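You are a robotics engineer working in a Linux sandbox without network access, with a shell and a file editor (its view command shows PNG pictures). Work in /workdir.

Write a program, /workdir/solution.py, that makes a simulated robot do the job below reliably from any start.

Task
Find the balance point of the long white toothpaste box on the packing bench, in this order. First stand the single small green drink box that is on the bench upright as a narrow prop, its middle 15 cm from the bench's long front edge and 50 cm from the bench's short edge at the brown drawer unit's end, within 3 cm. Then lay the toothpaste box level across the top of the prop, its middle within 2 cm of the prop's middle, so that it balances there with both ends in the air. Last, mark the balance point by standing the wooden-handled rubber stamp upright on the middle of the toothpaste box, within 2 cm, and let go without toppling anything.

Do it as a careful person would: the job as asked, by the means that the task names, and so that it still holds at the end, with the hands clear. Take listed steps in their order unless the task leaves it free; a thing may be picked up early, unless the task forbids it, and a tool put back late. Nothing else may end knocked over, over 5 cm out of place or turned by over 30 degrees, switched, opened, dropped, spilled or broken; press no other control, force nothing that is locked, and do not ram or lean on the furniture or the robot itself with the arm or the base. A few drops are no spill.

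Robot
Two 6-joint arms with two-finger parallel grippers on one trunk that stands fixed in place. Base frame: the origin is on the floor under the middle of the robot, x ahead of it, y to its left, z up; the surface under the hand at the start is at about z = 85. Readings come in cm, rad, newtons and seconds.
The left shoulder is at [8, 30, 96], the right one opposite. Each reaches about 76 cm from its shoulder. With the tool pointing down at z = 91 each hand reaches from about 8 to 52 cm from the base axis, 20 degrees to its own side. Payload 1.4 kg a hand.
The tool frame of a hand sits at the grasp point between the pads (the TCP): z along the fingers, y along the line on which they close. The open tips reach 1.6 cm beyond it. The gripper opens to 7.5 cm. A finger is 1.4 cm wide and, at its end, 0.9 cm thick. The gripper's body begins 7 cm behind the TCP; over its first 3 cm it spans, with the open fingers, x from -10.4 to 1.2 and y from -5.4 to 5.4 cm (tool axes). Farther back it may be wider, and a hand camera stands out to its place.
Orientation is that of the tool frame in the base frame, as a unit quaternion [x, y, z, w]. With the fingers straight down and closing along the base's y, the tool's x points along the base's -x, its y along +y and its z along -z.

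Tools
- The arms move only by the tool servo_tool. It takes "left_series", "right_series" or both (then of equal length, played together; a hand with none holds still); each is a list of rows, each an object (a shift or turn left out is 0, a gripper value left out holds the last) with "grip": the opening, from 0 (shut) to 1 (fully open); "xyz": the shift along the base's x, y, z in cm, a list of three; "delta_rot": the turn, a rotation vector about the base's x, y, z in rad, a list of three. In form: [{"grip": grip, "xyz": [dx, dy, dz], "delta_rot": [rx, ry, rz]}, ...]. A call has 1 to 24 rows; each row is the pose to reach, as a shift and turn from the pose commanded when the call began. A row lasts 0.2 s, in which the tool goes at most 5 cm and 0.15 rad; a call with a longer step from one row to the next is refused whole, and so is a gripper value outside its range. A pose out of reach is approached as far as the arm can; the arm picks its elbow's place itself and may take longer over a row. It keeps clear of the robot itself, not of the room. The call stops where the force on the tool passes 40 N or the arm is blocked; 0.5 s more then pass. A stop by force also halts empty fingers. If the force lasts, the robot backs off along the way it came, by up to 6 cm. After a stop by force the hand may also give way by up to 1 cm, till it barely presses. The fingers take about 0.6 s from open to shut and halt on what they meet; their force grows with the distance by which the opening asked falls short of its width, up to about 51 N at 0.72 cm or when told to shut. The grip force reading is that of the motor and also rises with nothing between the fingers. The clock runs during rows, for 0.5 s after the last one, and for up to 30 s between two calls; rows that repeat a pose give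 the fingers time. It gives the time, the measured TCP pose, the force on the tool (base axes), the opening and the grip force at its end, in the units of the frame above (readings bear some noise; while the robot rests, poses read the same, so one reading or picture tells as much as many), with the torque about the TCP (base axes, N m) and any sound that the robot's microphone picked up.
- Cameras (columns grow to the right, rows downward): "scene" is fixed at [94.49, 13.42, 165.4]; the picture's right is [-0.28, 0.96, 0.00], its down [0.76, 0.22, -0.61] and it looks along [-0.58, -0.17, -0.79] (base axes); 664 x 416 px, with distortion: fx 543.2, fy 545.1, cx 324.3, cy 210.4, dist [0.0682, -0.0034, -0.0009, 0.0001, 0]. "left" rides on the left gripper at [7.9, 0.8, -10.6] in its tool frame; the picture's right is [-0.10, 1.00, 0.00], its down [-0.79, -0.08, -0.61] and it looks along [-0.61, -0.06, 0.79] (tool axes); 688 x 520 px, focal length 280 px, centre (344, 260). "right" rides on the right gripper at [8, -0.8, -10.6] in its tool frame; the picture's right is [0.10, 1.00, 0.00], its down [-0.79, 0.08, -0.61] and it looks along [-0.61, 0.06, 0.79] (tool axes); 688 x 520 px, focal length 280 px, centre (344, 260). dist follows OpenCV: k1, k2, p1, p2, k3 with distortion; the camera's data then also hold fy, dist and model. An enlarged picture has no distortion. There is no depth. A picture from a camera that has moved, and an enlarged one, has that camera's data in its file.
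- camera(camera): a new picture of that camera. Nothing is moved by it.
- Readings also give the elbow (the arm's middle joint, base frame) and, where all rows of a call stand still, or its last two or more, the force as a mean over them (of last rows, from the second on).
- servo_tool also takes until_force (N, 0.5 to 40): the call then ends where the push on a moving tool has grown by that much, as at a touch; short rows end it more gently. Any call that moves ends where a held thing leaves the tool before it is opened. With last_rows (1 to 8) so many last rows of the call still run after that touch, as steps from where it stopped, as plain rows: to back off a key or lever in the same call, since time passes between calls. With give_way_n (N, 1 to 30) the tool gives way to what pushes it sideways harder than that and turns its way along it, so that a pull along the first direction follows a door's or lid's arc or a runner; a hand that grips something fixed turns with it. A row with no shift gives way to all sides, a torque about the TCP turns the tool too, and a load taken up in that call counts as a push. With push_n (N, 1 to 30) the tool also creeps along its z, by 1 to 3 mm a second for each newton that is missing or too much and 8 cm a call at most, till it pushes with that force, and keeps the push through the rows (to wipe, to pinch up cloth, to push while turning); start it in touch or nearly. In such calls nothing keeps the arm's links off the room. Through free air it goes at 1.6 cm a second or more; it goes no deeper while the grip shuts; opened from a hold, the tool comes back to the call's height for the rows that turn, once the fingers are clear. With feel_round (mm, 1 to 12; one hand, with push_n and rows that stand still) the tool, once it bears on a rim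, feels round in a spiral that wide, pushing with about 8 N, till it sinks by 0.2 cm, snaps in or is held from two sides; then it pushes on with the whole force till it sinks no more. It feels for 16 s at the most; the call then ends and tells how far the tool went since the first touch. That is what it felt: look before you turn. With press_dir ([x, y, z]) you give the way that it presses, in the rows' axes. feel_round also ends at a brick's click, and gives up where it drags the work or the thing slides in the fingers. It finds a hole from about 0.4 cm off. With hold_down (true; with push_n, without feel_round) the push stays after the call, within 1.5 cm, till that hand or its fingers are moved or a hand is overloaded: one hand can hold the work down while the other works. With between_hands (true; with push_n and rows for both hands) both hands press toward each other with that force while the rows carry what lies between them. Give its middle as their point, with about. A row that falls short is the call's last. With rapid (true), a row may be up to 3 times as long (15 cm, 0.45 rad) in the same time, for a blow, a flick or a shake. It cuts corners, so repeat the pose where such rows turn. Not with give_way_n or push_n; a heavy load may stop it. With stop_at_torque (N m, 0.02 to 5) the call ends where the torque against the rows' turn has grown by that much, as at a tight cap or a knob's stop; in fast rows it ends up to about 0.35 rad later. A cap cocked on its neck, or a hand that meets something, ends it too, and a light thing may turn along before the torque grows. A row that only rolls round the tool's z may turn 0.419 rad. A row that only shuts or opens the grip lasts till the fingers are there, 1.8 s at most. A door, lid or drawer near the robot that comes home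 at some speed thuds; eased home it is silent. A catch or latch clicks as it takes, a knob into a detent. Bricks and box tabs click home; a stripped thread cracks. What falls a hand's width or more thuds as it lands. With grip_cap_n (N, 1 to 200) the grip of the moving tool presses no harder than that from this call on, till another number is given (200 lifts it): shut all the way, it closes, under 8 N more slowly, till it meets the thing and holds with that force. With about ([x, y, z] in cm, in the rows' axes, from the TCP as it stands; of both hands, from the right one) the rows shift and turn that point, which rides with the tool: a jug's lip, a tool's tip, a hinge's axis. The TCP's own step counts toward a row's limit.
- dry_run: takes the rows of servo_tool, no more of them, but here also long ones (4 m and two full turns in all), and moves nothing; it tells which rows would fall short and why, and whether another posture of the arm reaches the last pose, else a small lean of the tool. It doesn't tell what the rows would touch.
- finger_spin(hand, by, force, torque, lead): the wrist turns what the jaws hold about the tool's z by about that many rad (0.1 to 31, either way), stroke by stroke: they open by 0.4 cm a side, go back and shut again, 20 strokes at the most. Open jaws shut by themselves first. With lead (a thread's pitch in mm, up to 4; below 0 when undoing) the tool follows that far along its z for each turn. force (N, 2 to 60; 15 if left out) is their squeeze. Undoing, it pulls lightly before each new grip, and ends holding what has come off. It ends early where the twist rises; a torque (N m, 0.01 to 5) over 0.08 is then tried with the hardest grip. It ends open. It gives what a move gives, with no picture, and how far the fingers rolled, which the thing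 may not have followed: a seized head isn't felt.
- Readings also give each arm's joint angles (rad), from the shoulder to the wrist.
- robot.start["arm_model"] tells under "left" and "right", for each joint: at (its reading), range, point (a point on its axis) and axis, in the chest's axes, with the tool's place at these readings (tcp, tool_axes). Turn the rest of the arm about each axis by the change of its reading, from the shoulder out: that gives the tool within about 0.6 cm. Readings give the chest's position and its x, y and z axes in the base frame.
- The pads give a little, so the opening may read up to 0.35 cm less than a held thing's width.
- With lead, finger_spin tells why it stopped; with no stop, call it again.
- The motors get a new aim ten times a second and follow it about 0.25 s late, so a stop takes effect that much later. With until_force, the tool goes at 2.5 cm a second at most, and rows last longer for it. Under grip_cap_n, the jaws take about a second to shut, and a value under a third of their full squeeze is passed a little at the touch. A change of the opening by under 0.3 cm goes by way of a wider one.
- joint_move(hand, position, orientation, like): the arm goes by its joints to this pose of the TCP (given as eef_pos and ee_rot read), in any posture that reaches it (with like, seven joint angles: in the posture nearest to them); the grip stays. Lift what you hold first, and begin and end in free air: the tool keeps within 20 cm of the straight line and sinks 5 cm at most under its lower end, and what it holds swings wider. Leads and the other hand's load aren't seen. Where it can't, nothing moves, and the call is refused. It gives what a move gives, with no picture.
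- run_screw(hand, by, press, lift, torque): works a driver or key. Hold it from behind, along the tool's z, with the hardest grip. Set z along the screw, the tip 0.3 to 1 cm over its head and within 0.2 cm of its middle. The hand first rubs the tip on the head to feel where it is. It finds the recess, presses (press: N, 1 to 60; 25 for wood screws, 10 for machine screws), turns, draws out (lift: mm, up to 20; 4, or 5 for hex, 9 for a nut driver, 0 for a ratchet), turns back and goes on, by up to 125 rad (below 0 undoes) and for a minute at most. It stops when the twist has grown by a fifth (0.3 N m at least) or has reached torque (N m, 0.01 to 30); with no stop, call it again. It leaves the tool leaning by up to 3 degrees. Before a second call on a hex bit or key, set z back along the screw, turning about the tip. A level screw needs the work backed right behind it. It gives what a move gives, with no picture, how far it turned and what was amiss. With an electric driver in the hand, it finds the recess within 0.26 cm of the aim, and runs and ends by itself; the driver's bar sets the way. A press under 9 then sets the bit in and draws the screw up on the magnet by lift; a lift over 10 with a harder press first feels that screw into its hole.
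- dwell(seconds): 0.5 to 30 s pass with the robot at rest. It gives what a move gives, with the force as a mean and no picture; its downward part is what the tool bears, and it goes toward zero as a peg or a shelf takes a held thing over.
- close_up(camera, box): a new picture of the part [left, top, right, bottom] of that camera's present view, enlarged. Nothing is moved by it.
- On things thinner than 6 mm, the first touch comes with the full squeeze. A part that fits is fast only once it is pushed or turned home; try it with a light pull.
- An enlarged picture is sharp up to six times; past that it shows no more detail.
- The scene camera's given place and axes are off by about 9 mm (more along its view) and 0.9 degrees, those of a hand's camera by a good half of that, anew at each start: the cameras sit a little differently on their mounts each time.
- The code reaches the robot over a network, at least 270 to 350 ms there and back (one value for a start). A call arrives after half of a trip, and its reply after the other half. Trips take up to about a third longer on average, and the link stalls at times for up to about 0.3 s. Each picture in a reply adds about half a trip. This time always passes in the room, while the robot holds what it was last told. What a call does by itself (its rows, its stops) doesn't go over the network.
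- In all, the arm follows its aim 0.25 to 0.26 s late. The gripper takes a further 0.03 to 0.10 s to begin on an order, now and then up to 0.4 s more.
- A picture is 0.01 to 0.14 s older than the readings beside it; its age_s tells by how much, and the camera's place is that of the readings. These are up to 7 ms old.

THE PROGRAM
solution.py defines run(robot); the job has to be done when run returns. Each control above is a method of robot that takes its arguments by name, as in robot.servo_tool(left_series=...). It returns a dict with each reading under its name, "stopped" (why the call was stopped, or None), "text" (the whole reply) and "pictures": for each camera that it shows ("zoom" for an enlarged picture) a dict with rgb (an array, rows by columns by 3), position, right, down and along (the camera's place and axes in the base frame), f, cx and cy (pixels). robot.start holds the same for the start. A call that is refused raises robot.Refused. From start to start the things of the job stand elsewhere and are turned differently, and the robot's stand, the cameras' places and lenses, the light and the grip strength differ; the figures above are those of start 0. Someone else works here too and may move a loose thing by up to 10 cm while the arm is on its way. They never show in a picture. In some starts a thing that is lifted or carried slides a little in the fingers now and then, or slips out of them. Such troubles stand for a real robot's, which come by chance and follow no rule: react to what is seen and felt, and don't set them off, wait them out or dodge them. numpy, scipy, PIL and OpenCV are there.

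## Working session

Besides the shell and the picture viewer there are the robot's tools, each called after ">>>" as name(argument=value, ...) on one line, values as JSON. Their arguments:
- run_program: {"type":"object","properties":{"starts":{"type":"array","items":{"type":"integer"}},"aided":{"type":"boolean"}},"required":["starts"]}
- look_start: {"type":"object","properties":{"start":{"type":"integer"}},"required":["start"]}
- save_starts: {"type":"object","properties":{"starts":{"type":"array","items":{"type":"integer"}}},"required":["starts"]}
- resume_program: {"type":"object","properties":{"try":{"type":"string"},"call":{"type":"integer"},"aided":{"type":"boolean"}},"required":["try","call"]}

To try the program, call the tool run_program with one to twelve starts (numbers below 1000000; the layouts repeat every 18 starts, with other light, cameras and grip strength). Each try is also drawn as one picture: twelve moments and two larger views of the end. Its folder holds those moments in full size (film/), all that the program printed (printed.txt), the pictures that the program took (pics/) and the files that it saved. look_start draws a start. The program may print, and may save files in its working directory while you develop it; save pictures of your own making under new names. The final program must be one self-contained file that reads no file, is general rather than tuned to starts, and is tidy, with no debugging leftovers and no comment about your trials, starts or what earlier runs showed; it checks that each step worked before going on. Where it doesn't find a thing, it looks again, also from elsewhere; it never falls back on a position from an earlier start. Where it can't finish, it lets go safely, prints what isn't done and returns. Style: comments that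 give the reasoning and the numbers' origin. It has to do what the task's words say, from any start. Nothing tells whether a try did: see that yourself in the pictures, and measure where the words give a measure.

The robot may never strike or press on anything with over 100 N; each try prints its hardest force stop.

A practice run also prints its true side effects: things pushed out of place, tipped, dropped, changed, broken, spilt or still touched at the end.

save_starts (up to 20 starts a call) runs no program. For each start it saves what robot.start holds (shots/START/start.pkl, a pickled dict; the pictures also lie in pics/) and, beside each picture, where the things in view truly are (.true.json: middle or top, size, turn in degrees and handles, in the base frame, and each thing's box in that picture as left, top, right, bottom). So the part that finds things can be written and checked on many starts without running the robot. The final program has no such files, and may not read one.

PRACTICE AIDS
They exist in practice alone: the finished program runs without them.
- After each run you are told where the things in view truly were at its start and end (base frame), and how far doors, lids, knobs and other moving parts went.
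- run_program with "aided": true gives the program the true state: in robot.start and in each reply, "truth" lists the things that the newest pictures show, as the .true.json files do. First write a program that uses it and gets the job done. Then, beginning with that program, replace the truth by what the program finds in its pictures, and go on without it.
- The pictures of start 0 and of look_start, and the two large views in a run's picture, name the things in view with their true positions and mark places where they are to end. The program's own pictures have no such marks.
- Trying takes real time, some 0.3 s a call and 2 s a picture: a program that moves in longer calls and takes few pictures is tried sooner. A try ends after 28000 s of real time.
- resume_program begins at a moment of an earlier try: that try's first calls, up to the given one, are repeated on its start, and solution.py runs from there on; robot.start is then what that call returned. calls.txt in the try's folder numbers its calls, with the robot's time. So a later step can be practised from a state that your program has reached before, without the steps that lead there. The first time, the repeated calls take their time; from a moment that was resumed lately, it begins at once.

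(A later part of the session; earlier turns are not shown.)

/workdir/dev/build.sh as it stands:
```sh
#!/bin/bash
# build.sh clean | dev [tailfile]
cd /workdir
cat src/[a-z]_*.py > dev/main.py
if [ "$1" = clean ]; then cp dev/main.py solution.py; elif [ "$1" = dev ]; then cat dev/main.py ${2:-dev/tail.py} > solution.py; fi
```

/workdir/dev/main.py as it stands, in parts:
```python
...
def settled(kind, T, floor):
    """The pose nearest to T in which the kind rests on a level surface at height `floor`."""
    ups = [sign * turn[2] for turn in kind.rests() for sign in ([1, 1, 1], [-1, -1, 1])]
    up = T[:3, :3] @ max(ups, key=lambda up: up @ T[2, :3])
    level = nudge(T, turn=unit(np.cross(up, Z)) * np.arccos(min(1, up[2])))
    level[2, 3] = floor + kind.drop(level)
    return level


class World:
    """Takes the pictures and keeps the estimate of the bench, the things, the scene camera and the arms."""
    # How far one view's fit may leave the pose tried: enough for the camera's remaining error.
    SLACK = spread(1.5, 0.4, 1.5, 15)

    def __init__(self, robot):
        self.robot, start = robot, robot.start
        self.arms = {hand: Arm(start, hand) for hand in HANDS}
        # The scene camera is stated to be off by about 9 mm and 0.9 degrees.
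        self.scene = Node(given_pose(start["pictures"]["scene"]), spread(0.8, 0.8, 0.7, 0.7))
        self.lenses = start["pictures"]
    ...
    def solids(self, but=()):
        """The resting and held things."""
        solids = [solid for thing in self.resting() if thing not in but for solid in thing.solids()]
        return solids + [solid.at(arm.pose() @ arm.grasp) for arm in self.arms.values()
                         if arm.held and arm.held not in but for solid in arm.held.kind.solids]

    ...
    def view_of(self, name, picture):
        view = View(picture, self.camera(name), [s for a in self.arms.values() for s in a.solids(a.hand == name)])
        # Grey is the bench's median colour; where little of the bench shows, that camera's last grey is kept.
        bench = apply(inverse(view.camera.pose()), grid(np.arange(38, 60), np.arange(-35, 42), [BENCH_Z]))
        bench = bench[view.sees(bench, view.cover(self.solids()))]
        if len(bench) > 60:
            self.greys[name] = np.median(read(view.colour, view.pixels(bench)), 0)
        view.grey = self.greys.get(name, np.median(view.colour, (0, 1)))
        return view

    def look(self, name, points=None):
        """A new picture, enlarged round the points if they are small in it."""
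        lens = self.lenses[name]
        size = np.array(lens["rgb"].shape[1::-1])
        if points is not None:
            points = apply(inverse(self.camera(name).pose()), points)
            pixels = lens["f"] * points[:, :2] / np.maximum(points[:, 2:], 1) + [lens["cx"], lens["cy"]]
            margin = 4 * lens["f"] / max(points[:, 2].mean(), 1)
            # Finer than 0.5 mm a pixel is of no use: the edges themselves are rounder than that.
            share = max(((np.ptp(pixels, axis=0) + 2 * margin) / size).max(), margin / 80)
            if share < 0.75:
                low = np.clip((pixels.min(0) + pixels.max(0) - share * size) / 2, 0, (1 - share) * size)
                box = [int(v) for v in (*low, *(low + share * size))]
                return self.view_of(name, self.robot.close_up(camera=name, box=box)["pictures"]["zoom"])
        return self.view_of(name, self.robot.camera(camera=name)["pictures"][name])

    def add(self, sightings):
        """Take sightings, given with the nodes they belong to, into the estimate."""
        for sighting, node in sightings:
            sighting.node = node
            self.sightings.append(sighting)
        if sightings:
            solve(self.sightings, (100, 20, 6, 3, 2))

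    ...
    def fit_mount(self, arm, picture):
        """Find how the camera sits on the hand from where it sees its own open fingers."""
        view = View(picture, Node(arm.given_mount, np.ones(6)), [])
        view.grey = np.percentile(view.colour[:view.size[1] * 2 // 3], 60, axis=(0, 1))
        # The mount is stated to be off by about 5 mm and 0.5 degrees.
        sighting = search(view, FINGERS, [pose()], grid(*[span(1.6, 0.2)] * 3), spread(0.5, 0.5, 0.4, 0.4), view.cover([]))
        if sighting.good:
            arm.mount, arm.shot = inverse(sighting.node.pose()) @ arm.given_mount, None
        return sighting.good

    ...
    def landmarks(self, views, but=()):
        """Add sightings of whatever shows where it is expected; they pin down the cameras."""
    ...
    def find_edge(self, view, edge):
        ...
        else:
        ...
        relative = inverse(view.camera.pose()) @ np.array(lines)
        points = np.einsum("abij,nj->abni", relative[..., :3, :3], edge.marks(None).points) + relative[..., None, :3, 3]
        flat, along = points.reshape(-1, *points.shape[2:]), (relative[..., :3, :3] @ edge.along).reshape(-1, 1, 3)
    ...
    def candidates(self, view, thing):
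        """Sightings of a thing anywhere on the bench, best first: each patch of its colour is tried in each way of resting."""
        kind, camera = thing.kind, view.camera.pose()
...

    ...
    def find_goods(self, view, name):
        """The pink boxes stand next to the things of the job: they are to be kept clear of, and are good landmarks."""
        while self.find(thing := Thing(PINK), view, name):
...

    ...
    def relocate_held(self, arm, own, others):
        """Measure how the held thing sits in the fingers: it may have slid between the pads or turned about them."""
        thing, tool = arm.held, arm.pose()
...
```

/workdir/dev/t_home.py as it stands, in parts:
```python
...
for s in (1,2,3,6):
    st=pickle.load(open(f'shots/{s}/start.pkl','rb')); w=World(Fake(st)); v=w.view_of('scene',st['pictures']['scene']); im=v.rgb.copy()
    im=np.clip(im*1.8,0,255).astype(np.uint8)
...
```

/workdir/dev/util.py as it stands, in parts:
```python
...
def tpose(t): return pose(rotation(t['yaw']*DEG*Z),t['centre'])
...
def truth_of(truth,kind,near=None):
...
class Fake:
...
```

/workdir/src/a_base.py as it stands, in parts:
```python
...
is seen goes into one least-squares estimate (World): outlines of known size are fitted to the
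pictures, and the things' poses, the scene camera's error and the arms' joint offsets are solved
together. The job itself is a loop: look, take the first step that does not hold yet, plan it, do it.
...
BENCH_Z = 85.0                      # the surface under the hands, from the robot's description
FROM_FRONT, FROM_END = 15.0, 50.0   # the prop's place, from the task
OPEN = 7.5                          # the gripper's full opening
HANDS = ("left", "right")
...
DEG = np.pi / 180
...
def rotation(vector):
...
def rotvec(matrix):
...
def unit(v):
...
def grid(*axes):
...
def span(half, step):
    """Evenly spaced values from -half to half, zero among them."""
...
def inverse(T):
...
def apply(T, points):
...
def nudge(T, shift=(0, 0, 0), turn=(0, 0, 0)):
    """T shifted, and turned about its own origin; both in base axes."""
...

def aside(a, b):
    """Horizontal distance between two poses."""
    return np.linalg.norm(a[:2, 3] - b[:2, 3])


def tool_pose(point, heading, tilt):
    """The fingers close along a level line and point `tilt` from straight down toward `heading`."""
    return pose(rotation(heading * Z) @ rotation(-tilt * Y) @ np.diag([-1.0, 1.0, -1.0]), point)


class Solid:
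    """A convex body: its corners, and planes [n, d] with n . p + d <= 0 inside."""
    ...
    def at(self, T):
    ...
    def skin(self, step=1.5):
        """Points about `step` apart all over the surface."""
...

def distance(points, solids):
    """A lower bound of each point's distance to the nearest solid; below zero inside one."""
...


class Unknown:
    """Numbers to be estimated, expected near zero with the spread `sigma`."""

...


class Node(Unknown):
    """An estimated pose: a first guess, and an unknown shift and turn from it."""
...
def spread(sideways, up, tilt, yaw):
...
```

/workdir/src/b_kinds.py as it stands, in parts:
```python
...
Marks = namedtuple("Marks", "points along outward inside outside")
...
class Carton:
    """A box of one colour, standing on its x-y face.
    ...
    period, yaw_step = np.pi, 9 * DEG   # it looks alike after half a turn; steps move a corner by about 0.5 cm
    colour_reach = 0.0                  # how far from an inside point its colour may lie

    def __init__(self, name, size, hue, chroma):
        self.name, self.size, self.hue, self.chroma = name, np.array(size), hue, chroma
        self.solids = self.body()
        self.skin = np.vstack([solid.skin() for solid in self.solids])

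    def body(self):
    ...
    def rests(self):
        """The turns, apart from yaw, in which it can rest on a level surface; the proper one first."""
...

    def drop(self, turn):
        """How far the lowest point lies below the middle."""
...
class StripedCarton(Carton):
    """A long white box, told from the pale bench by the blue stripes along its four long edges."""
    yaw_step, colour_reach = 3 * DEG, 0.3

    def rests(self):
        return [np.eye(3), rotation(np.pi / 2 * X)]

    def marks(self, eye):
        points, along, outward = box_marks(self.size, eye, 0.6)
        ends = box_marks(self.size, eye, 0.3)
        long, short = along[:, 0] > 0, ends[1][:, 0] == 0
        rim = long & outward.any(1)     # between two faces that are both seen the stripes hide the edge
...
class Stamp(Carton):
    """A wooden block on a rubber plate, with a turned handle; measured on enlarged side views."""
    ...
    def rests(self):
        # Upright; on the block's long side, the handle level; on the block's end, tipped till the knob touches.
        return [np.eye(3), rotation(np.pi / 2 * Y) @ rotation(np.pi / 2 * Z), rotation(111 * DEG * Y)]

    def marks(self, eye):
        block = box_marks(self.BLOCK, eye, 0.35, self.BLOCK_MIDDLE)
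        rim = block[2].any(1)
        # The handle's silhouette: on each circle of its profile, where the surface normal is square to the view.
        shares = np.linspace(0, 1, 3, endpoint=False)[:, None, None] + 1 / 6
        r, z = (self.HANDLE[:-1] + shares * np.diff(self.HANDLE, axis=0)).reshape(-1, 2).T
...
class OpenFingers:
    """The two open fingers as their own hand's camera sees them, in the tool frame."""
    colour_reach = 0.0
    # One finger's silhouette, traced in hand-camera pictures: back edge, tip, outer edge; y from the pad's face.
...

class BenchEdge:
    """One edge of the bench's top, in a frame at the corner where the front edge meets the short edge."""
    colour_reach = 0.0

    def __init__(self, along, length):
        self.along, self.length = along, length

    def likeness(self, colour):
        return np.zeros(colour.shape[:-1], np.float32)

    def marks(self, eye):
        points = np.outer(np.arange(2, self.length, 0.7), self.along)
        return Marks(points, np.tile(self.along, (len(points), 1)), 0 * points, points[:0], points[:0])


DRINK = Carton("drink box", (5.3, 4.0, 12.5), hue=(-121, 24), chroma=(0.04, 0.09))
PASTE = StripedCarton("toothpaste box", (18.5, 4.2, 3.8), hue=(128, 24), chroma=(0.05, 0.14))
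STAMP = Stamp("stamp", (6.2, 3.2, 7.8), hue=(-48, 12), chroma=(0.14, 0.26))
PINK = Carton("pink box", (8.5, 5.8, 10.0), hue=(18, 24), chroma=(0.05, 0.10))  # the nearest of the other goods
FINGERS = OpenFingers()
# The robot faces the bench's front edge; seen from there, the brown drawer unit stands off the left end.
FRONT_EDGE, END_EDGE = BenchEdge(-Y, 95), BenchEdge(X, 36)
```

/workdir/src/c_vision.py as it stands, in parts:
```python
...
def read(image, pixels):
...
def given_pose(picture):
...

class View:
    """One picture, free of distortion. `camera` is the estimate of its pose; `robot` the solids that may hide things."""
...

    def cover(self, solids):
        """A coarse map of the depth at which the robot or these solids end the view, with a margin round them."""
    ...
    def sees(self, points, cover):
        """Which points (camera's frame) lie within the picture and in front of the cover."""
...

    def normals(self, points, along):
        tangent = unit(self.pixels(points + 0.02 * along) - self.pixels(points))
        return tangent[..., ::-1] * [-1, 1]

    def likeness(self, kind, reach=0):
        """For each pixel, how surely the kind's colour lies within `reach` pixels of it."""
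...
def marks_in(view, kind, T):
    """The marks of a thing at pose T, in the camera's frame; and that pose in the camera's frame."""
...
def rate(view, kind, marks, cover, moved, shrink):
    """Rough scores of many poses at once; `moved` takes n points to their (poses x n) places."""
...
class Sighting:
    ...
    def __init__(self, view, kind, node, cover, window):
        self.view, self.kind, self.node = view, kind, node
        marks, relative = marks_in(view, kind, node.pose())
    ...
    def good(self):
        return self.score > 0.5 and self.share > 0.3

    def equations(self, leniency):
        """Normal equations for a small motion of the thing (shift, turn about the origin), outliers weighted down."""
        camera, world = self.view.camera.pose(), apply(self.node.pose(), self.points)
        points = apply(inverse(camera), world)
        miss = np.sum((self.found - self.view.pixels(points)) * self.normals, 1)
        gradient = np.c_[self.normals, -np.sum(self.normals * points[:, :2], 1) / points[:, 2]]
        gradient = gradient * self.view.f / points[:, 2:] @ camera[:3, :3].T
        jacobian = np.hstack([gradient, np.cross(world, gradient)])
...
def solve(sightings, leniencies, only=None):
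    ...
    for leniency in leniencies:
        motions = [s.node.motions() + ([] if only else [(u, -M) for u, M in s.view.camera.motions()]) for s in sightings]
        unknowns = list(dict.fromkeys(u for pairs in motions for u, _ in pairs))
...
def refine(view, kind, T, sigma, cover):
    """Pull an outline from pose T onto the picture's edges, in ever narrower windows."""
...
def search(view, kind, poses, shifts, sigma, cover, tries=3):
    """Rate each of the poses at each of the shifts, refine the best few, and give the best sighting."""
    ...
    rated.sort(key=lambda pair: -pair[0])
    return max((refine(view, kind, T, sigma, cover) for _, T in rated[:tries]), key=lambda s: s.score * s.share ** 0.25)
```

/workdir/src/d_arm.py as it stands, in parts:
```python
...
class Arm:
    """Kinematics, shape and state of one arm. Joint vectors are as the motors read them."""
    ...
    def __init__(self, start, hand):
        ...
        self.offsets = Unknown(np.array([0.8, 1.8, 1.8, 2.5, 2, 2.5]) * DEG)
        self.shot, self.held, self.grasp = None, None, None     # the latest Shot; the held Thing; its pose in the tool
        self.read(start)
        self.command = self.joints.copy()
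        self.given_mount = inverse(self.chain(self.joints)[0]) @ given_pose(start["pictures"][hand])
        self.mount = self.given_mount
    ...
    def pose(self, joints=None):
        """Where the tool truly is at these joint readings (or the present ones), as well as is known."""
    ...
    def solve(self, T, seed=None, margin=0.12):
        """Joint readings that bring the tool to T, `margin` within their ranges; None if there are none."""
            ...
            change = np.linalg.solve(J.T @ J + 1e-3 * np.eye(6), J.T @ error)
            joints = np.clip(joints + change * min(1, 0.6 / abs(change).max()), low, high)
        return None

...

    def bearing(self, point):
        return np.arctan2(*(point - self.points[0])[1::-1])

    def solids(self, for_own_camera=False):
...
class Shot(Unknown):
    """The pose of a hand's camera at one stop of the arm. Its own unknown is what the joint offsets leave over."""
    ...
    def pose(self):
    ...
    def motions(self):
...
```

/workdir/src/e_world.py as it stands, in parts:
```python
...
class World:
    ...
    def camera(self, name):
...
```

View /workdir/view/chest.png

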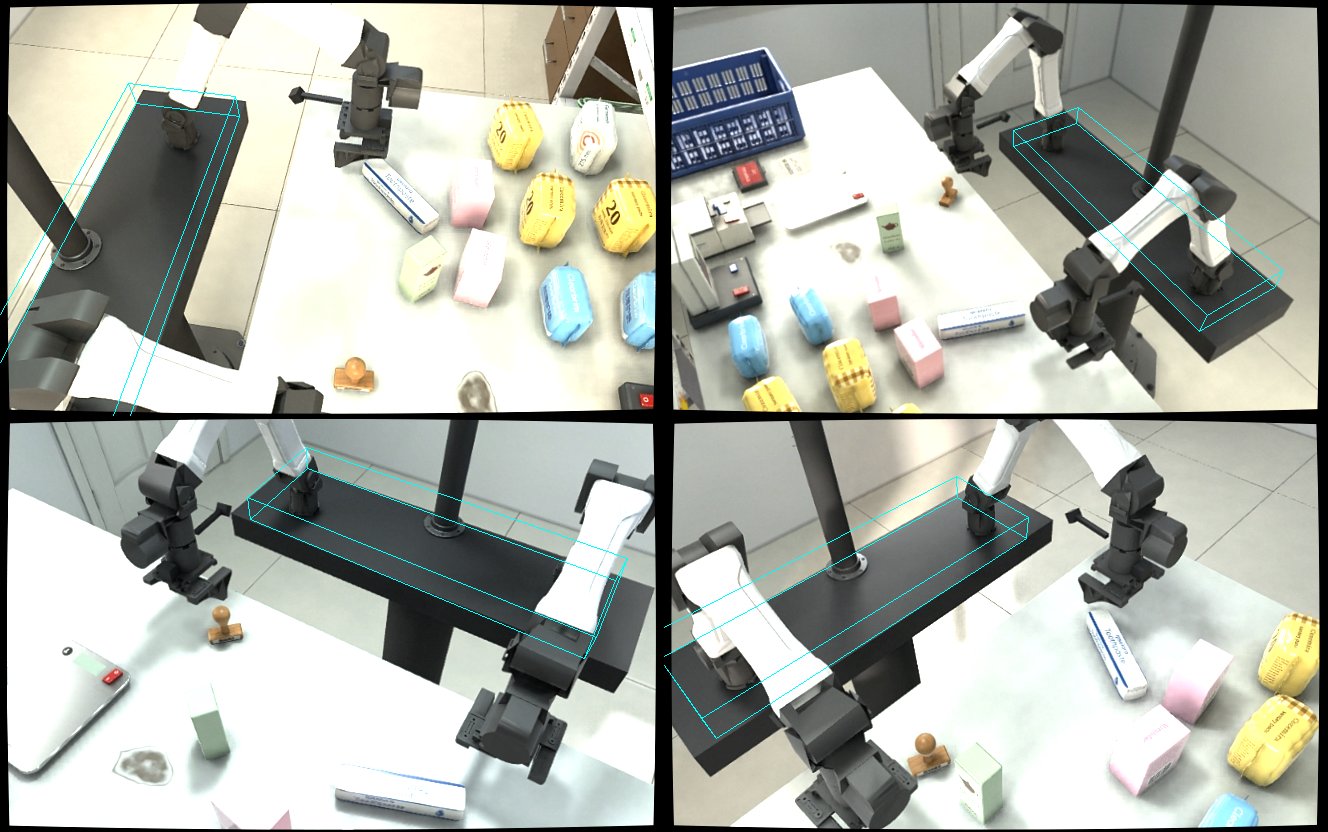

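```bash
cd /workdir && python3 - <<'E'
import re
p='src/c_vision.py'; s=open(p).read()
old=s[s.index('class View:'):s.index('    def cover(self, solids):')]
new='''class Lens:
    """A pinhole camera; `camera` is the estimate of its pose."""

    def __init__(self, camera, f, centre):
        self.camera, self.f, self.centre = camera, f, centre

    def pixels(self, points):
        """Pixel places of points that are given in the camera's frame."""
        return self.f * points[..., :2] / np.maximum(points[..., 2:], 0.1) + self.centre - 0.5

    def rays(self, pixels):
        return np.concatenate([(pixels + 0.5 - self.centre) / self.f, np.ones(pixels.shape[:-1] + (1,))], -1)

    def normals(self, points, along):
        tangent = unit(self.pixels(points + 0.02 * along) - self.pixels(points))
        return tangent[..., ::-1] * [-1, 1]


class View(Lens):
    """One picture, free of distortion. `robot` are the robot's solids that may hide things in it."""
    COARSE = 4      # pixels to a cell of the depth map of what hides things

    def __init__(self, picture, camera, robot):
        super().__init__(camera, picture["f"], np.array([picture["cx"], picture["cy"]], float))
        self.rgb = picture["rgb"]
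        if picture.get("dist") is not None:
            ideal = np.array([[self.f, 0, self.centre[0]], [0, self.f, self.centre[1]], [0, 0, 1]])
            real = ideal.copy()
            real[1, 1] = picture.get("fy", self.f)
            self.rgb = cv2.undistort(self.rgb, real, np.array(picture["dist"], float), None, ideal)
        self.robot, self.size = robot, np.array(self.rgb.shape[1::-1])
        log = np.log(cv2.GaussianBlur(self.rgb.astype(np.float32), (0, 0), 0.9) + 6)
        self.colour = np.dstack([log.mean(2), log[..., 0] - log[..., 1], log[..., 2] - log[..., 1]])
        # Shadows change brightness alone, so a change of chroma counts for more as an edge.
        self.contrast = self.colour * np.float32([1, 2.5, 2.5])
        self.grey, self.cache = np.zeros(3, np.float32), {}

'''
s=s.replace(old,new)
s=s.replace('''    def normals(self, points, along):
        tangent = unit(self.pixels(points + 0.02 * along) - self.pixels(points))
        return tangent[..., ::-1] * [-1, 1]

    def likeness(self, kind, reach=0):''','''    def likeness(self, kind, reach=0):''')
s=s.replace("self.view, self.kind, self.node = view, kind, node","self.lens, self.kind, self.node = Lens(view.camera, view.f, view.centre), kind, node")
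s=s.replace("camera, world = self.view.camera.pose()","camera, world = self.lens.camera.pose()").replace("self.view.pixels","self.lens.pixels").replace("self.view.f","self.lens.f").replace("s.view.camera.motions()","s.lens.camera.motions()")
s=s.replace('''        return self.score > 0.5 and self.share > 0.3
''','''        return self.score > self.kind.pass_mark and self.share > 0.3

    @property
    def merit(self):
        return self.score * self.share ** 0.25
''')
s=s.replace("key=lambda s: s.score * s.share ** 0.25)","key=lambda s: s.merit)")
open(p,'w').write(s)

p='src/d_arm.py'; s=open(p).read()
s=s.replace("        self.command = self.joints.copy()\n","")
open(p,'w').write(s)
E
grep -n "view" src/c_vision.py | sed -n 1,60p | head -5; cat runs/007_start1/calls.txt | head -20
```

```text
53:        """A coarse map of the depth at which the robot or these solids end the view, with a margin round them."""
96:def marks_in(view, kind, T):
98:    relative = inverse(view.camera.pose()) @ T
104:def colour_match(view, kind, cover, inside, outside, doubt=0):
107:    reach = int(np.clip(kind.colour_reach * view.f / max(depth, 1), 0, 12) + 0.5)
1 1.3 s servo_tool
2 3.4 s servo_tool
3 4.9 s servo_tool
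4 7.0 s servo_tool
5 7.4 s camera
6 9.8 s servo_tool
7 10.1 s camera
8 11.8 s servo_tool
9 12.2 s camera
10 14.1 s servo_tool
11 14.4 s camera
12 17.1 s servo_tool
13 17.4 s camera
14 20.3 s servo_tool
15 20.6 s camera
16 23.1 s servo_tool
17 23.5 s camera
18 25.3 s servo_tool
19 25.7 s camera
20 28.9 s servo_tool
```

```bash
cd /workdir && python3 - <<'E'
p='src/a_base.py'; s=open(p).read()
old=s[s.index('def distance(points, solids):'):s.index('class Unknown:')]
new='''def distances(points, solids):
    """Lower bounds of the distances from the solids (rows) to the points (columns); below zero inside."""
    if not solids:
        return np.full((1, len(points)), np.inf)
    planes = np.vstack([solid.planes for solid in solids])
    firsts = np.cumsum([0] + [len(solid.planes) for solid in solids[:-1]])
    return np.maximum.reduceat(planes[:, :3] @ points.T + planes[:, 3:], firsts)


'''
s=s.replace(old,new)
s=s.replace('''def aside(a, b):
    """Horizontal distance between two poses."""
    return np.linalg.norm(a[:2, 3] - b[:2, 3])
''','''def aside(a, b):
    """Horizontal distance between two poses."""
    return np.linalg.norm(a[:2, 3] - b[:2, 3])


def apart(a, b):
    """Distance and angle between two poses."""
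    return np.linalg.norm(a[:3, 3] - b[:3, 3]), np.linalg.norm(rotvec(a[:3, :3] @ b[:3, :3].T))
''')
open(p,'w').write(s)

p='src/b_kinds.py'; s=open(p).read()
s=s.replace('''    colour_reach = 0.0                  # how far from an inside point its colour may lie

    def __init__(self, name, size, hue, chroma):
        self.name, self.size, self.hue, self.chroma = name, np.array(size), hue, chroma
''','''    colour_reach = 0.0                  # how far from an inside point its colour may lie
    pass_mark = 0.5                     # true outlines score 0.55 to 0.9, false ones less than this

    def __init__(self, name, size, hue, chroma, weight=0.0, squeeze=0.0):
        self.name, self.size, self.hue, self.chroma = name, np.array(size), hue, chroma
        self.weight, self.squeeze = weight, squeeze
''')
s=s.replace('''    def drop(self, turn):''','''    def grips(self, turn):
        """Where to take it when it is turned so: points, closing lines and widths, in its own frame."""
        # Above the middle, so that it hangs upright by itself and the hand's camera stays clear of the bench.
        return [(height * Z, np.eye(3)[k], self.size[k]) for k in (0, 1) if abs(turn[2, k]) < 0.3
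                for height in ([2.5] if abs(turn[2, 2]) > 0.7 else [2.5, 0.5])]

    def drop(self, turn):''')
s=s.replace('''        return [np.eye(3), rotation(np.pi / 2 * X)]
''','''        return [np.eye(3), rotation(np.pi / 2 * X)]

    def grips(self, turn):
        # At its middle, where its weight does not turn it in the fingers.
        return [(np.zeros(3), np.eye(3)[k], self.size[k]) for k in (1, 2) if abs(turn[2, k]) < 0.3]
''')
s=s.replace('''    yaw_step, colour_reach = 3 * DEG, 0.3
''','''    yaw_step, colour_reach, pass_mark = 3 * DEG, 0.3, 0.45
''')
s=s.replace('''rotation(111 * DEG * Y)]
''','''rotation(111 * DEG * Y)]

    def grips(self, turn):
        # The knob is round, so any level line across the handle will do.
        lines = [rotation(angle * Z) @ X for angle in np.arange(0, 180, 15) * DEG]
        return [(self.KNOB, line, 2 * self.HANDLE[:, 0].max()) for line in lines if abs(turn[2] @ line) < 0.15]
''')
s=s.replace('''hand's camera sees them, in the tool frame."""
    colour_reach = 0.0''','''hand's camera sees them, in the tool frame."""
    colour_reach, pass_mark = 0.0, 0.5''')
old=s[s.index('class BenchEdge:'):]
new='''class BenchEdge:
    """One edge of the bench's top: a line through its frame's origin, of which a stretch is looked at."""
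    colour_reach, pass_mark = 0.0, 0.45

    def __init__(self, along, stretch):
        self.along, self.stretch = along, stretch

    def likeness(self, colour):
        return np.zeros(colour.shape[:-1], np.float32)

    def marks(self, eye):
        points = np.outer(np.arange(*self.stretch, 0.7), self.along)
        return Marks(points, np.tile(self.along, (len(points), 1)), 0 * points, points[:0], points[:0])


# Sizes are measured on enlarged pictures, weights (N) from the arm's sag. The drink box is soft: it is
# squeezed flatter by 2 mm at a grip of 11 N and dents at the full one. The other two are stiff.
DRINK = Carton("drink box", (5.3, 4.0, 12.5), hue=(-121, 24), chroma=(0.04, 0.09), weight=2.6, squeeze=12)
PASTE = StripedCarton("toothpaste box", (18.5, 4.2, 3.8), hue=(128, 24), chroma=(0.05, 0.14), weight=1.2, squeeze=25)
STAMP = Stamp("stamp", (6.2, 3.2, 7.8), hue=(-48, 12), chroma=(0.14, 0.26), weight=0.4, squeeze=25)
PINK = Carton("pink box", (8.5, 5.8, 10.0), hue=(18, 24), chroma=(0.05, 0.10))  # the nearest of the other goods
FINGERS = OpenFingers()
# The robot faces the bench's front edge; seen from there, the brown drawer unit stands off the left end.
FRONT_EDGE, END_EDGE = BenchEdge(Y, (-48, 44)), BenchEdge(X, (2 - FROM_FRONT, 36 - FROM_FRONT))
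'''
s=s.replace(old,new)
open(p,'w').write(s)

p='src/d_arm.py'; s=open(p).read()
s=s.replace('''            joints = np.clip(joints + change * min(1, 0.6 / abs(change).max()), low, high)
''','''            before, joints = joints, np.clip(joints + change * min(1, 0.6 / abs(change).max()), low, high)
            if abs(joints - before).max() < 0.02 * np.linalg.norm(error):   # stuck at a limit
                break
''')
s=s.replace('''    def bearing(self, point):
        return np.arctan2(*(point - self.points[0])[1::-1])
''','''    def strain(self, joints):
        """A cost that grows as the joints near their limits, where no room is left for corrections."""
        room = np.minimum(joints - self.limits[:, 0], self.limits[:, 1] - joints) - [0, 0, 0.4, 0, 0, 0]
        return 4 * np.sum(np.maximum(0, 0.7 - room) ** 2) + 0.1 * np.sum((joints - self.limits.mean(1))[3:] ** 2)
''')
s=s.replace('''        self.shot, self.held, self.grasp = None, None, None     # the latest Shot; the held Thing; its pose in the tool
''','''        self.shot, self.held, self.grasp = None, None, None     # the latest Shot; the held Thing; its pose in the tool
        self.borne = 0.0                                        # the weight that the command allows for
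''')
open(p,'w').write(s)
E
cat > src/e_world.py <<'E'

# --------------------------------------------------------------------------------- what is where

class Thing:
    """A loose thing. Its node is None while its place is unknown, and is renewed whenever it may have moved."""

    def __init__(self, kind):
        self.kind, self.node, self.support = kind, None, None      # the support is another Thing, or None for the bench

    def pose(self):
        return self.node.pose()

    def solids(self):
        return [solid.at(self.pose()) for solid in self.kind.solids]

    def corners(self):
        return np.vstack([solid.corners for solid in self.solids()])

    def top(self):
        return self.pose()[2, 3] + self.kind.drop(-self.pose())

    def floor(self):
        return self.support.top() if self.support else BENCH_Z

    def put(self, T):
        """Start a new estimate near pose T, at rest on its support. On another thing it shares that thing's errors."""
        sigma = spread(3, 0.15, 1.5, 20) if self.support else spread(3, 0.04, 0.3, 20)
        self.node = Node(settled(self.kind, T, self.floor()), sigma)


def settled(kind, T, floor):
    """The pose nearest to T in which the kind rests on a level surface at height `floor`."""
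    ups = [turn[2] * sign for turn in kind.rests() for sign in ([1, 1, 1], [-1, -1, 1])]
    up = T[:3, :3] @ max(ups, key=lambda up: up @ T[2, :3])
    level = nudge(T, turn=unit(np.cross(up, Z)) * np.arccos(min(1, up[2])))
    level[2, 3] = floor + kind.drop(level)
    return level


class World:
    """Takes the pictures and keeps the estimate of the bench, the things, the scene camera and the arms."""
    # How far one view's fit may leave the pose tried: enough for the camera's remaining error.
    SLACK = spread(1.5, 0.4, 1.5, 15)

    def __init__(self, robot):
        self.robot, start = robot, robot.start
        self.arms = {hand: Arm(start, hand) for hand in HANDS}
        # The scene camera is stated to be off by about 9 mm and 0.9 degrees.
        self.scene = Node(given_pose(start["pictures"]["scene"]), spread(0.8, 0.8, 0.7, 0.7))
        self.lenses = start["pictures"]
        self.drink, self.paste, self.stamp = Thing(DRINK), Thing(PASTE), Thing(STAMP)
        self.stack, self.goods = [self.drink, self.paste, self.stamp], []
        self.front, self.end, self.end_guesses = None, None, []     # the bench's edges
        self.sightings, self.greys = [], {}

    # ---- pictures

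    def resting(self):
        held = [arm.held for arm in self.arms.values()]
        return [thing for thing in self.stack + self.goods if thing.node and thing not in held]

    def solids(self, but=()):
        """The resting and held things."""
        solids = [solid for thing in self.resting() if thing not in but for solid in thing.solids()]
        return solids + [solid.at(arm.pose() @ arm.grasp) for arm in self.arms.values()
                         if arm.held and arm.held not in but for solid in arm.held.kind.solids]

    def camera(self, name):
        if name == "scene":
            return self.scene
        arm = self.arms[name]
        if arm.shot is None or abs(arm.shot.joints - arm.joints).max() > 0.003:
            arm.shot = Shot(arm)
        return arm.shot

    def view_of(self, name, picture):
        view = View(picture, self.camera(name), [s for a in self.arms.values() for s in a.solids(a.hand == name)])
        # Grey is the bench's median colour; where little of the bench shows, that camera's last grey is kept.
        bench = apply(inverse(view.camera.pose()), grid(np.arange(38, 60), np.arange(-35, 42), [BENCH_Z]))
        bench = bench[view.sees(bench, view.cover(self.solids()))]
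        if len(bench) > 60:
            self.greys[name] = np.median(read(view.colour, view.pixels(bench)), 0)
        view.grey = self.greys.get(name, np.median(view.colour, (0, 1)))
        return view

    def look(self, name, points=None):
        """A new picture, enlarged round the points if they are small in it."""
        lens = self.lenses[name]
        size = np.array(lens["rgb"].shape[1::-1])
        if points is not None:
            points = apply(inverse(self.camera(name).pose()), points)
            pixels = lens["f"] * points[:, :2] / np.maximum(points[:, 2:], 1) + [lens["cx"], lens["cy"]]
            pixels, margin = np.clip(pixels, 0, size), 4 * lens["f"] / max(points[:, 2].mean(), 1)
            # Finer than 0.5 mm a pixel is of no use: the edges themselves are rounder than that.
            share = max(((np.ptp(pixels, axis=0) + 2 * margin) / size).max(), margin / 80)
            if share < 0.75:
                low = np.clip((pixels.min(0) + pixels.max(0) - share * size) / 2, 0, (1 - share) * size)
                box = [int(v) for v in (*low, *(low + share * size))]
                return self.view_of(name, self.robot.close_up(camera=name, box=box)["pictures"]["zoom"])
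        return self.view_of(name, self.robot.camera(camera=name)["pictures"][name])

    def add(self, sightings):
        """Take sightings, given with the nodes they belong to, into the estimate."""
        for sighting, node in sightings:
            sighting.node = node
            self.sightings.append(sighting)
        if sightings:
            solve(self.sightings, (100, 20, 6, 3, 2))

    # ---- the cameras

    def fit_mount(self, arm, picture):
        """Find how the camera sits on the hand from where it sees its own open fingers."""
        view = View(picture, Node(arm.given_mount, np.ones(6)), [])
        view.grey = np.percentile(view.colour[:view.size[1] * 2 // 3], 60, axis=(0, 1))
        # The mount is stated to be off by about 5 mm and 0.5 degrees.
        sighting = search(view, FINGERS, [pose()], grid(*[span(1.6, 0.2)] * 3), spread(0.5, 0.5, 0.4, 0.4), view.cover([]))
        if sighting.good:
            arm.mount, arm.shot = inverse(sighting.node.pose()) @ arm.given_mount, None
        return sighting.good

    def calibrate(self, name):
        """Match a hand's view to the known things, though its camera may be turned by up to 9 degrees."""
        view, things = self.look(name), self.resting()
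        turns = np.array([rotation(turn) for turn in grid(span(9, 0.75), span(9, 0.75), span(8, 2)) * DEG])
        cover, camera = view.cover([]), view.camera.pose()
        scores = sum(rate(view, thing.kind, marks_in(view, thing.kind, thing.pose())[0], cover,
                          lambda points: points @ turns, 3.0) for thing in things)
        seeming = camera @ pose(turns[np.argmax(scores)].T) @ inverse(camera)
        shifts = grid(span(2, 0.5), span(2, 0.5), span(3, 3)) @ camera[:3, :3].T
        found = []
        for thing in things:
            cover = view.cover([solid.at(seeming) for solid in self.solids(but=[thing])])
            sighting = search(view, thing.kind, [seeming @ thing.pose()], shifts, spread(1.5, 1.5, 2, 4), cover)
            if sighting.good:
                found.append((sighting, thing.node))
        if len(found) < 2:      # one thing alone may be a false match, and fixes the camera poorly
            return False
        self.add(found)
        self.confirm(things, [self.look(name, np.vstack([thing.corners() for thing in things]))])
        return True

    def confirm(self, things, views):
        """Those of the things that show where they are expected. Their sightings also pin down the cameras."""
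        found = []
        for view, thing in itertools.product(views, things):
            cover = view.cover(self.solids(but=[thing]))
            sighting = refine(view, thing.kind, thing.pose(), spread(0.6, 0.6, 1, 3), cover)
            if sighting.good and sighting.share > 0.45 and np.linalg.norm(sighting.node.x[:3]) < 0.9:
                found.append((sighting, thing.node))
        self.add(found)
        return [thing for thing in things if any(node is thing.node for _, node in found)]

    # ---- the bench

    def sweep(self, view, edge, lines):
        """Try rows of lines in the bench's plane, from the bench's middle outward, for the first long step in colour."""
        relative = inverse(view.camera.pose()) @ np.array(lines)
        points = np.einsum("abij,nj->abni", relative[..., :3, :3], edge.marks(None).points) + relative[..., None, :3, 3]
        flat, along = points.reshape(-1, *points.shape[2:]), (relative[..., :3, :3] @ edge.along).reshape(-1, 1, 3)
        cover, pixels, normals = view.cover(self.solids()), view.pixels(flat), view.normals(flat, along)
        # A step shows both near the line and farther from it; a joint between floor tiles or a soft shadow does not.
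        near, far = [np.linalg.norm(read(view.contrast, pixels + k * normals) - read(view.contrast, pixels - k * normals),
                                    axis=-1) for k in (1.5, 5)]
        step, seen = np.clip(2 * near - 0.5 * far, 0, far), view.sees(flat, cover)
        scores = ((seen * step / (step + 0.07)).sum(1) / (seen.sum(1) + 8)).reshape(points.shape[:2])
        best = scores.max(1)
        if best.max() < 0.3:
            return None
        first = np.argmax(best > max(0.3, 0.7 * best.max()))
        first += best[first:first + 6].argmax()
        sighting = refine(view, edge, lines[first][scores[first].argmax()], spread(1, 0.01, 0.01, 1), cover)
        return sighting if sighting.good else None

    def find_front(self, view):
        """The robot stands within reach of the front edge, and nearly square to it."""
        sighting = self.sweep(view, FRONT_EDGE, [[pose(rotation(yaw * Z), (x, 0, BENCH_Z)) for yaw in span(6, 0.75) * DEG]
                                                 for x in np.arange(46, 20, -0.25)])
        if sighting:
            self.front = Node(sighting.node.pose(), spread(5, 0.02, 0.02, 5))
            self.add([(sighting, self.front)])

    def find_end(self, view):
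        """The short edge is square to the front edge. A shadow's rim can pass for it, so two views have to agree."""
        sighting = self.sweep(view, END_EDGE, [[self.front.pose() @ pose(place=(FROM_FRONT, y, 0)) @ pose(rotation(yaw * Z))
                                                for yaw in span(2, 1) * DEG] for y in np.arange(35, 80, 0.2)])
        if sighting:
            agreeing = [s for s in self.end_guesses if abs(s.node.pose()[1, 3] - sighting.node.pose()[1, 3]) < 2]
            self.end_guesses.append(sighting)
            if agreeing:
                self.end = Node(sighting.node.pose(), spread(5, 0.02, 0.02, 2))
                self.add([(s, self.end) for s in agreeing + [sighting]])

    def prop_place(self):
        front = self.front.pose()
        return apply(front, (FROM_FRONT, (inverse(front) @ self.end.pose())[1, 3] - FROM_END, 0))

    # ---- the things

    def candidates(self, view, thing):
        """Sightings of a thing anywhere on the bench, best first: each patch of its colour is tried in each way of resting."""
        kind, camera, others = thing.kind, view.camera.pose(), self.solids(but=[thing])
        cover, length = view.cover(others), np.linalg.norm(kind.size)
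        per_cm = view.f / np.linalg.norm(camera[:3, 3] - [50, 0, BENCH_Z])
        patches = cv2.morphologyEx((view.likeness(kind) > 0.5).astype(np.uint8), cv2.MORPH_CLOSE,
                                   np.ones((int((0.3 + 8 * kind.colour_reach) * per_cm) + 1,) * 2))
        _, _, stats, middles = cv2.connectedComponentsWithStats(patches)
        found = []
        for (_, _, width, height, area), middle in zip(stats[1:], middles[1:]):
            ray = camera[:3, :3] @ view.rays(middle)
            for k, turn in enumerate(kind.rests()[:1 if kind is PINK else None]):
                depth = (BENCH_Z + kind.drop(turn) - camera[2, 3]) / ray[2]
                place = camera[:3, 3] + depth * ray
                # Within the arms' reach, and at least 3 square cm of colour.
                if depth > 0 and 25 < place[0] < 78 and abs(place[1]) < 55 and area * (depth / view.f) ** 2 > 3:
                    # A patch shorter or longer than the thing leaves more doubt about where its middle is.
                    reach = min(9, 2.5 + abs(np.hypot(width, height) * depth / view.f - length) / 2)
                    shifts = grid(span(reach, 0.5), span(reach, 0.5), [0])
                    shifts = shifts[distances(place + shifts, others).min(0) > 0.5]
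                    period = 2 * np.pi if k and kind is STAMP else np.pi
                    poses = [pose(rotation(yaw * Z) @ turn, place) for yaw in np.arange(0, period, kind.yaw_step)]
                    if len(shifts):
                        sighting = search(view, kind, poses, shifts, self.SLACK, cover)
                        found.append((sighting.merit * (0.9 if k else 1), sighting))    # in doubt, it has not fallen
        return [sighting for _, sighting in sorted(found, key=lambda pair: -pair[0])]

    def find(self, thing, view, name):
        """Search a whole view for a thing on the bench, and make sure of it in an enlarged one."""
        thing.node, thing.support = None, None
        for rough in self.candidates(view, thing)[:3]:
            T = settled(thing.kind, rough.node.pose(), BENCH_Z)
            if rough.score > (0.65 if thing.kind is PINK else 0.3):
                close = view if thing.kind is PINK else self.look(name, apply(T, thing.kind.skin))
                if self.relocate(thing, [close], T):
                    return True
        return False

    def find_goods(self, view, name):
        """The pink boxes stand next to the things of the job: they are to be kept clear of, and are good landmarks."""
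        while len(self.goods) < 4 and self.find(thing := Thing(PINK), view, name):
            self.goods.append(thing)

    def relocate(self, thing, views, T, reach=1.6):
        """Measure a resting thing anew within `reach` of pose T; earlier views count first. Tells whether it is there."""
        poses = [nudge(T, turn=k * thing.kind.yaw_step * Z) for k in span(2 * reach, 1)]
        shifts = grid(span(reach, 0.4), span(reach, 0.4), [0])
        found = [search(view, thing.kind, poses, shifts, self.SLACK, view.cover(self.solids(but=[thing])), 2)
                 for view in views]
        found = [s for s in found if s.good]
        if found:
            best = max(found, key=lambda s: s.merit * 0.9 ** found.index(s)).node.pose()
            thing.put(best)
            self.add([(s, thing.node) for s in found if aside(s.node.pose(), best) < 2
                      and apart(s.node.pose(), best)[1] < 2.5 * thing.kind.yaw_step])
        return bool(found)

    def relocate_held(self, arm, own, others):
        """Measure how the held thing sits in the fingers: it may have slid between the pads or turned about them."""
        thing, tool, slack = arm.held, arm.pose(), spread(0.6, 0.6, 4, 6)
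        cover = own.cover(self.solids(but=[thing]))
        poses = [tool @ pose(rotation(angle * Y)) @ arm.grasp for angle in span(28, 4) * DEG]
        shifts = grid(span(2.4, 0.4), [0], span(2.4, 0.4)) @ tool[:3, :3].T
        found = [max(search(own, thing.kind, poses, shifts, slack, cover),
                     refine(own, thing.kind, tool @ arm.grasp, slack, cover), key=lambda s: s.merit)]
        T = found[0].node.pose() if found[0].good else tool @ arm.grasp
        for view in others:
            cover = view.cover(self.solids(but=[thing]))
            found.append(search(view, thing.kind, [T], grid(*[span(0.8, 0.4)] * 3), slack, cover))
        found = [s for s in found if s.good]
        if found:
            thing.node = Node(T, spread(1, 1, 5, 8))
            self.add([(s, thing.node) for s in found])
            arm.grasp = inverse(arm.pose()) @ thing.pose()
        return bool(found)

E
cat > src/f_plan.py <<'E'

# -------------------------------------------------------------------------------------- planning

class Setback(Exception):
    """A step did not work; the job goes on from a new look."""


class Goal:
    """Where a thing is to rest: on the middle of a support, or at a spot on the bench (a function, as estimates change)."""

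    def __init__(self, support=None, spot=None, turns=None):
        self.support, self.spot, self.fixed_turns = support, spot, turns

    def point(self):
        return np.r_[self.support.pose()[:2, 3], self.support.top()] if self.support else self.spot()

    def pose(self, kind, turn, height=0.0):
        return pose(turn, self.point() + (kind.drop(turn) + height) * Z)

    def turns(self, kind, T):
        """The turns in which a thing that now has pose T may rest here, each with a cost."""
        level = settled(kind, T, 0)[:3, :3]
        if kind is not PASTE and level[2, 2] < 0.9:     # it has fallen: the shortest turn that stands it up
            level = rotation(unit(np.cross(level[:, 2], Z)) * np.arccos(level[2, 2])) @ level
        turns = self.fixed_turns or [rotation(yaw * Z) @ level for yaw in np.arange(0, 360, 15) * DEG]
        # Lengthwise on its support a thing has the most to stand on.
        along = self.support.pose()[:3, 0] if self.support else np.zeros(3)
        return [(1 - (turn[:, 0] @ along) ** 2, turn) for turn in turns]


Plan = namedtuple("Plan", "cost arm thing goal grasp width turn")    # grasp: the thing's pose in the tool


class Planner:
    """Chooses grips, placings and routes that the arms can reach with room to spare."""
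    BACK, LIFT = 7.0, 3.5   # the hand comes in along its fingers from this far; things are lifted and lowered by this
    # Room kept where the hand is guided by its cameras, and on the way, where it trails its command by up to 1 cm.
    NEAR, FAR = 1.2, 2.8
    # The plate that carries the arms, the mast and the shoulders, as the scene camera shows them.
    TRUNK = [Solid.box((28, 92, 10), (4, 0, 81)), Solid.box((10, 10, 80), (-2, 0, 125)),
             Solid.box((10, 10, 14), (7, 30, 93)), Solid.box((10, 10, 14), (7, -30, 93))]

    def __init__(self, world):
        self.world = world

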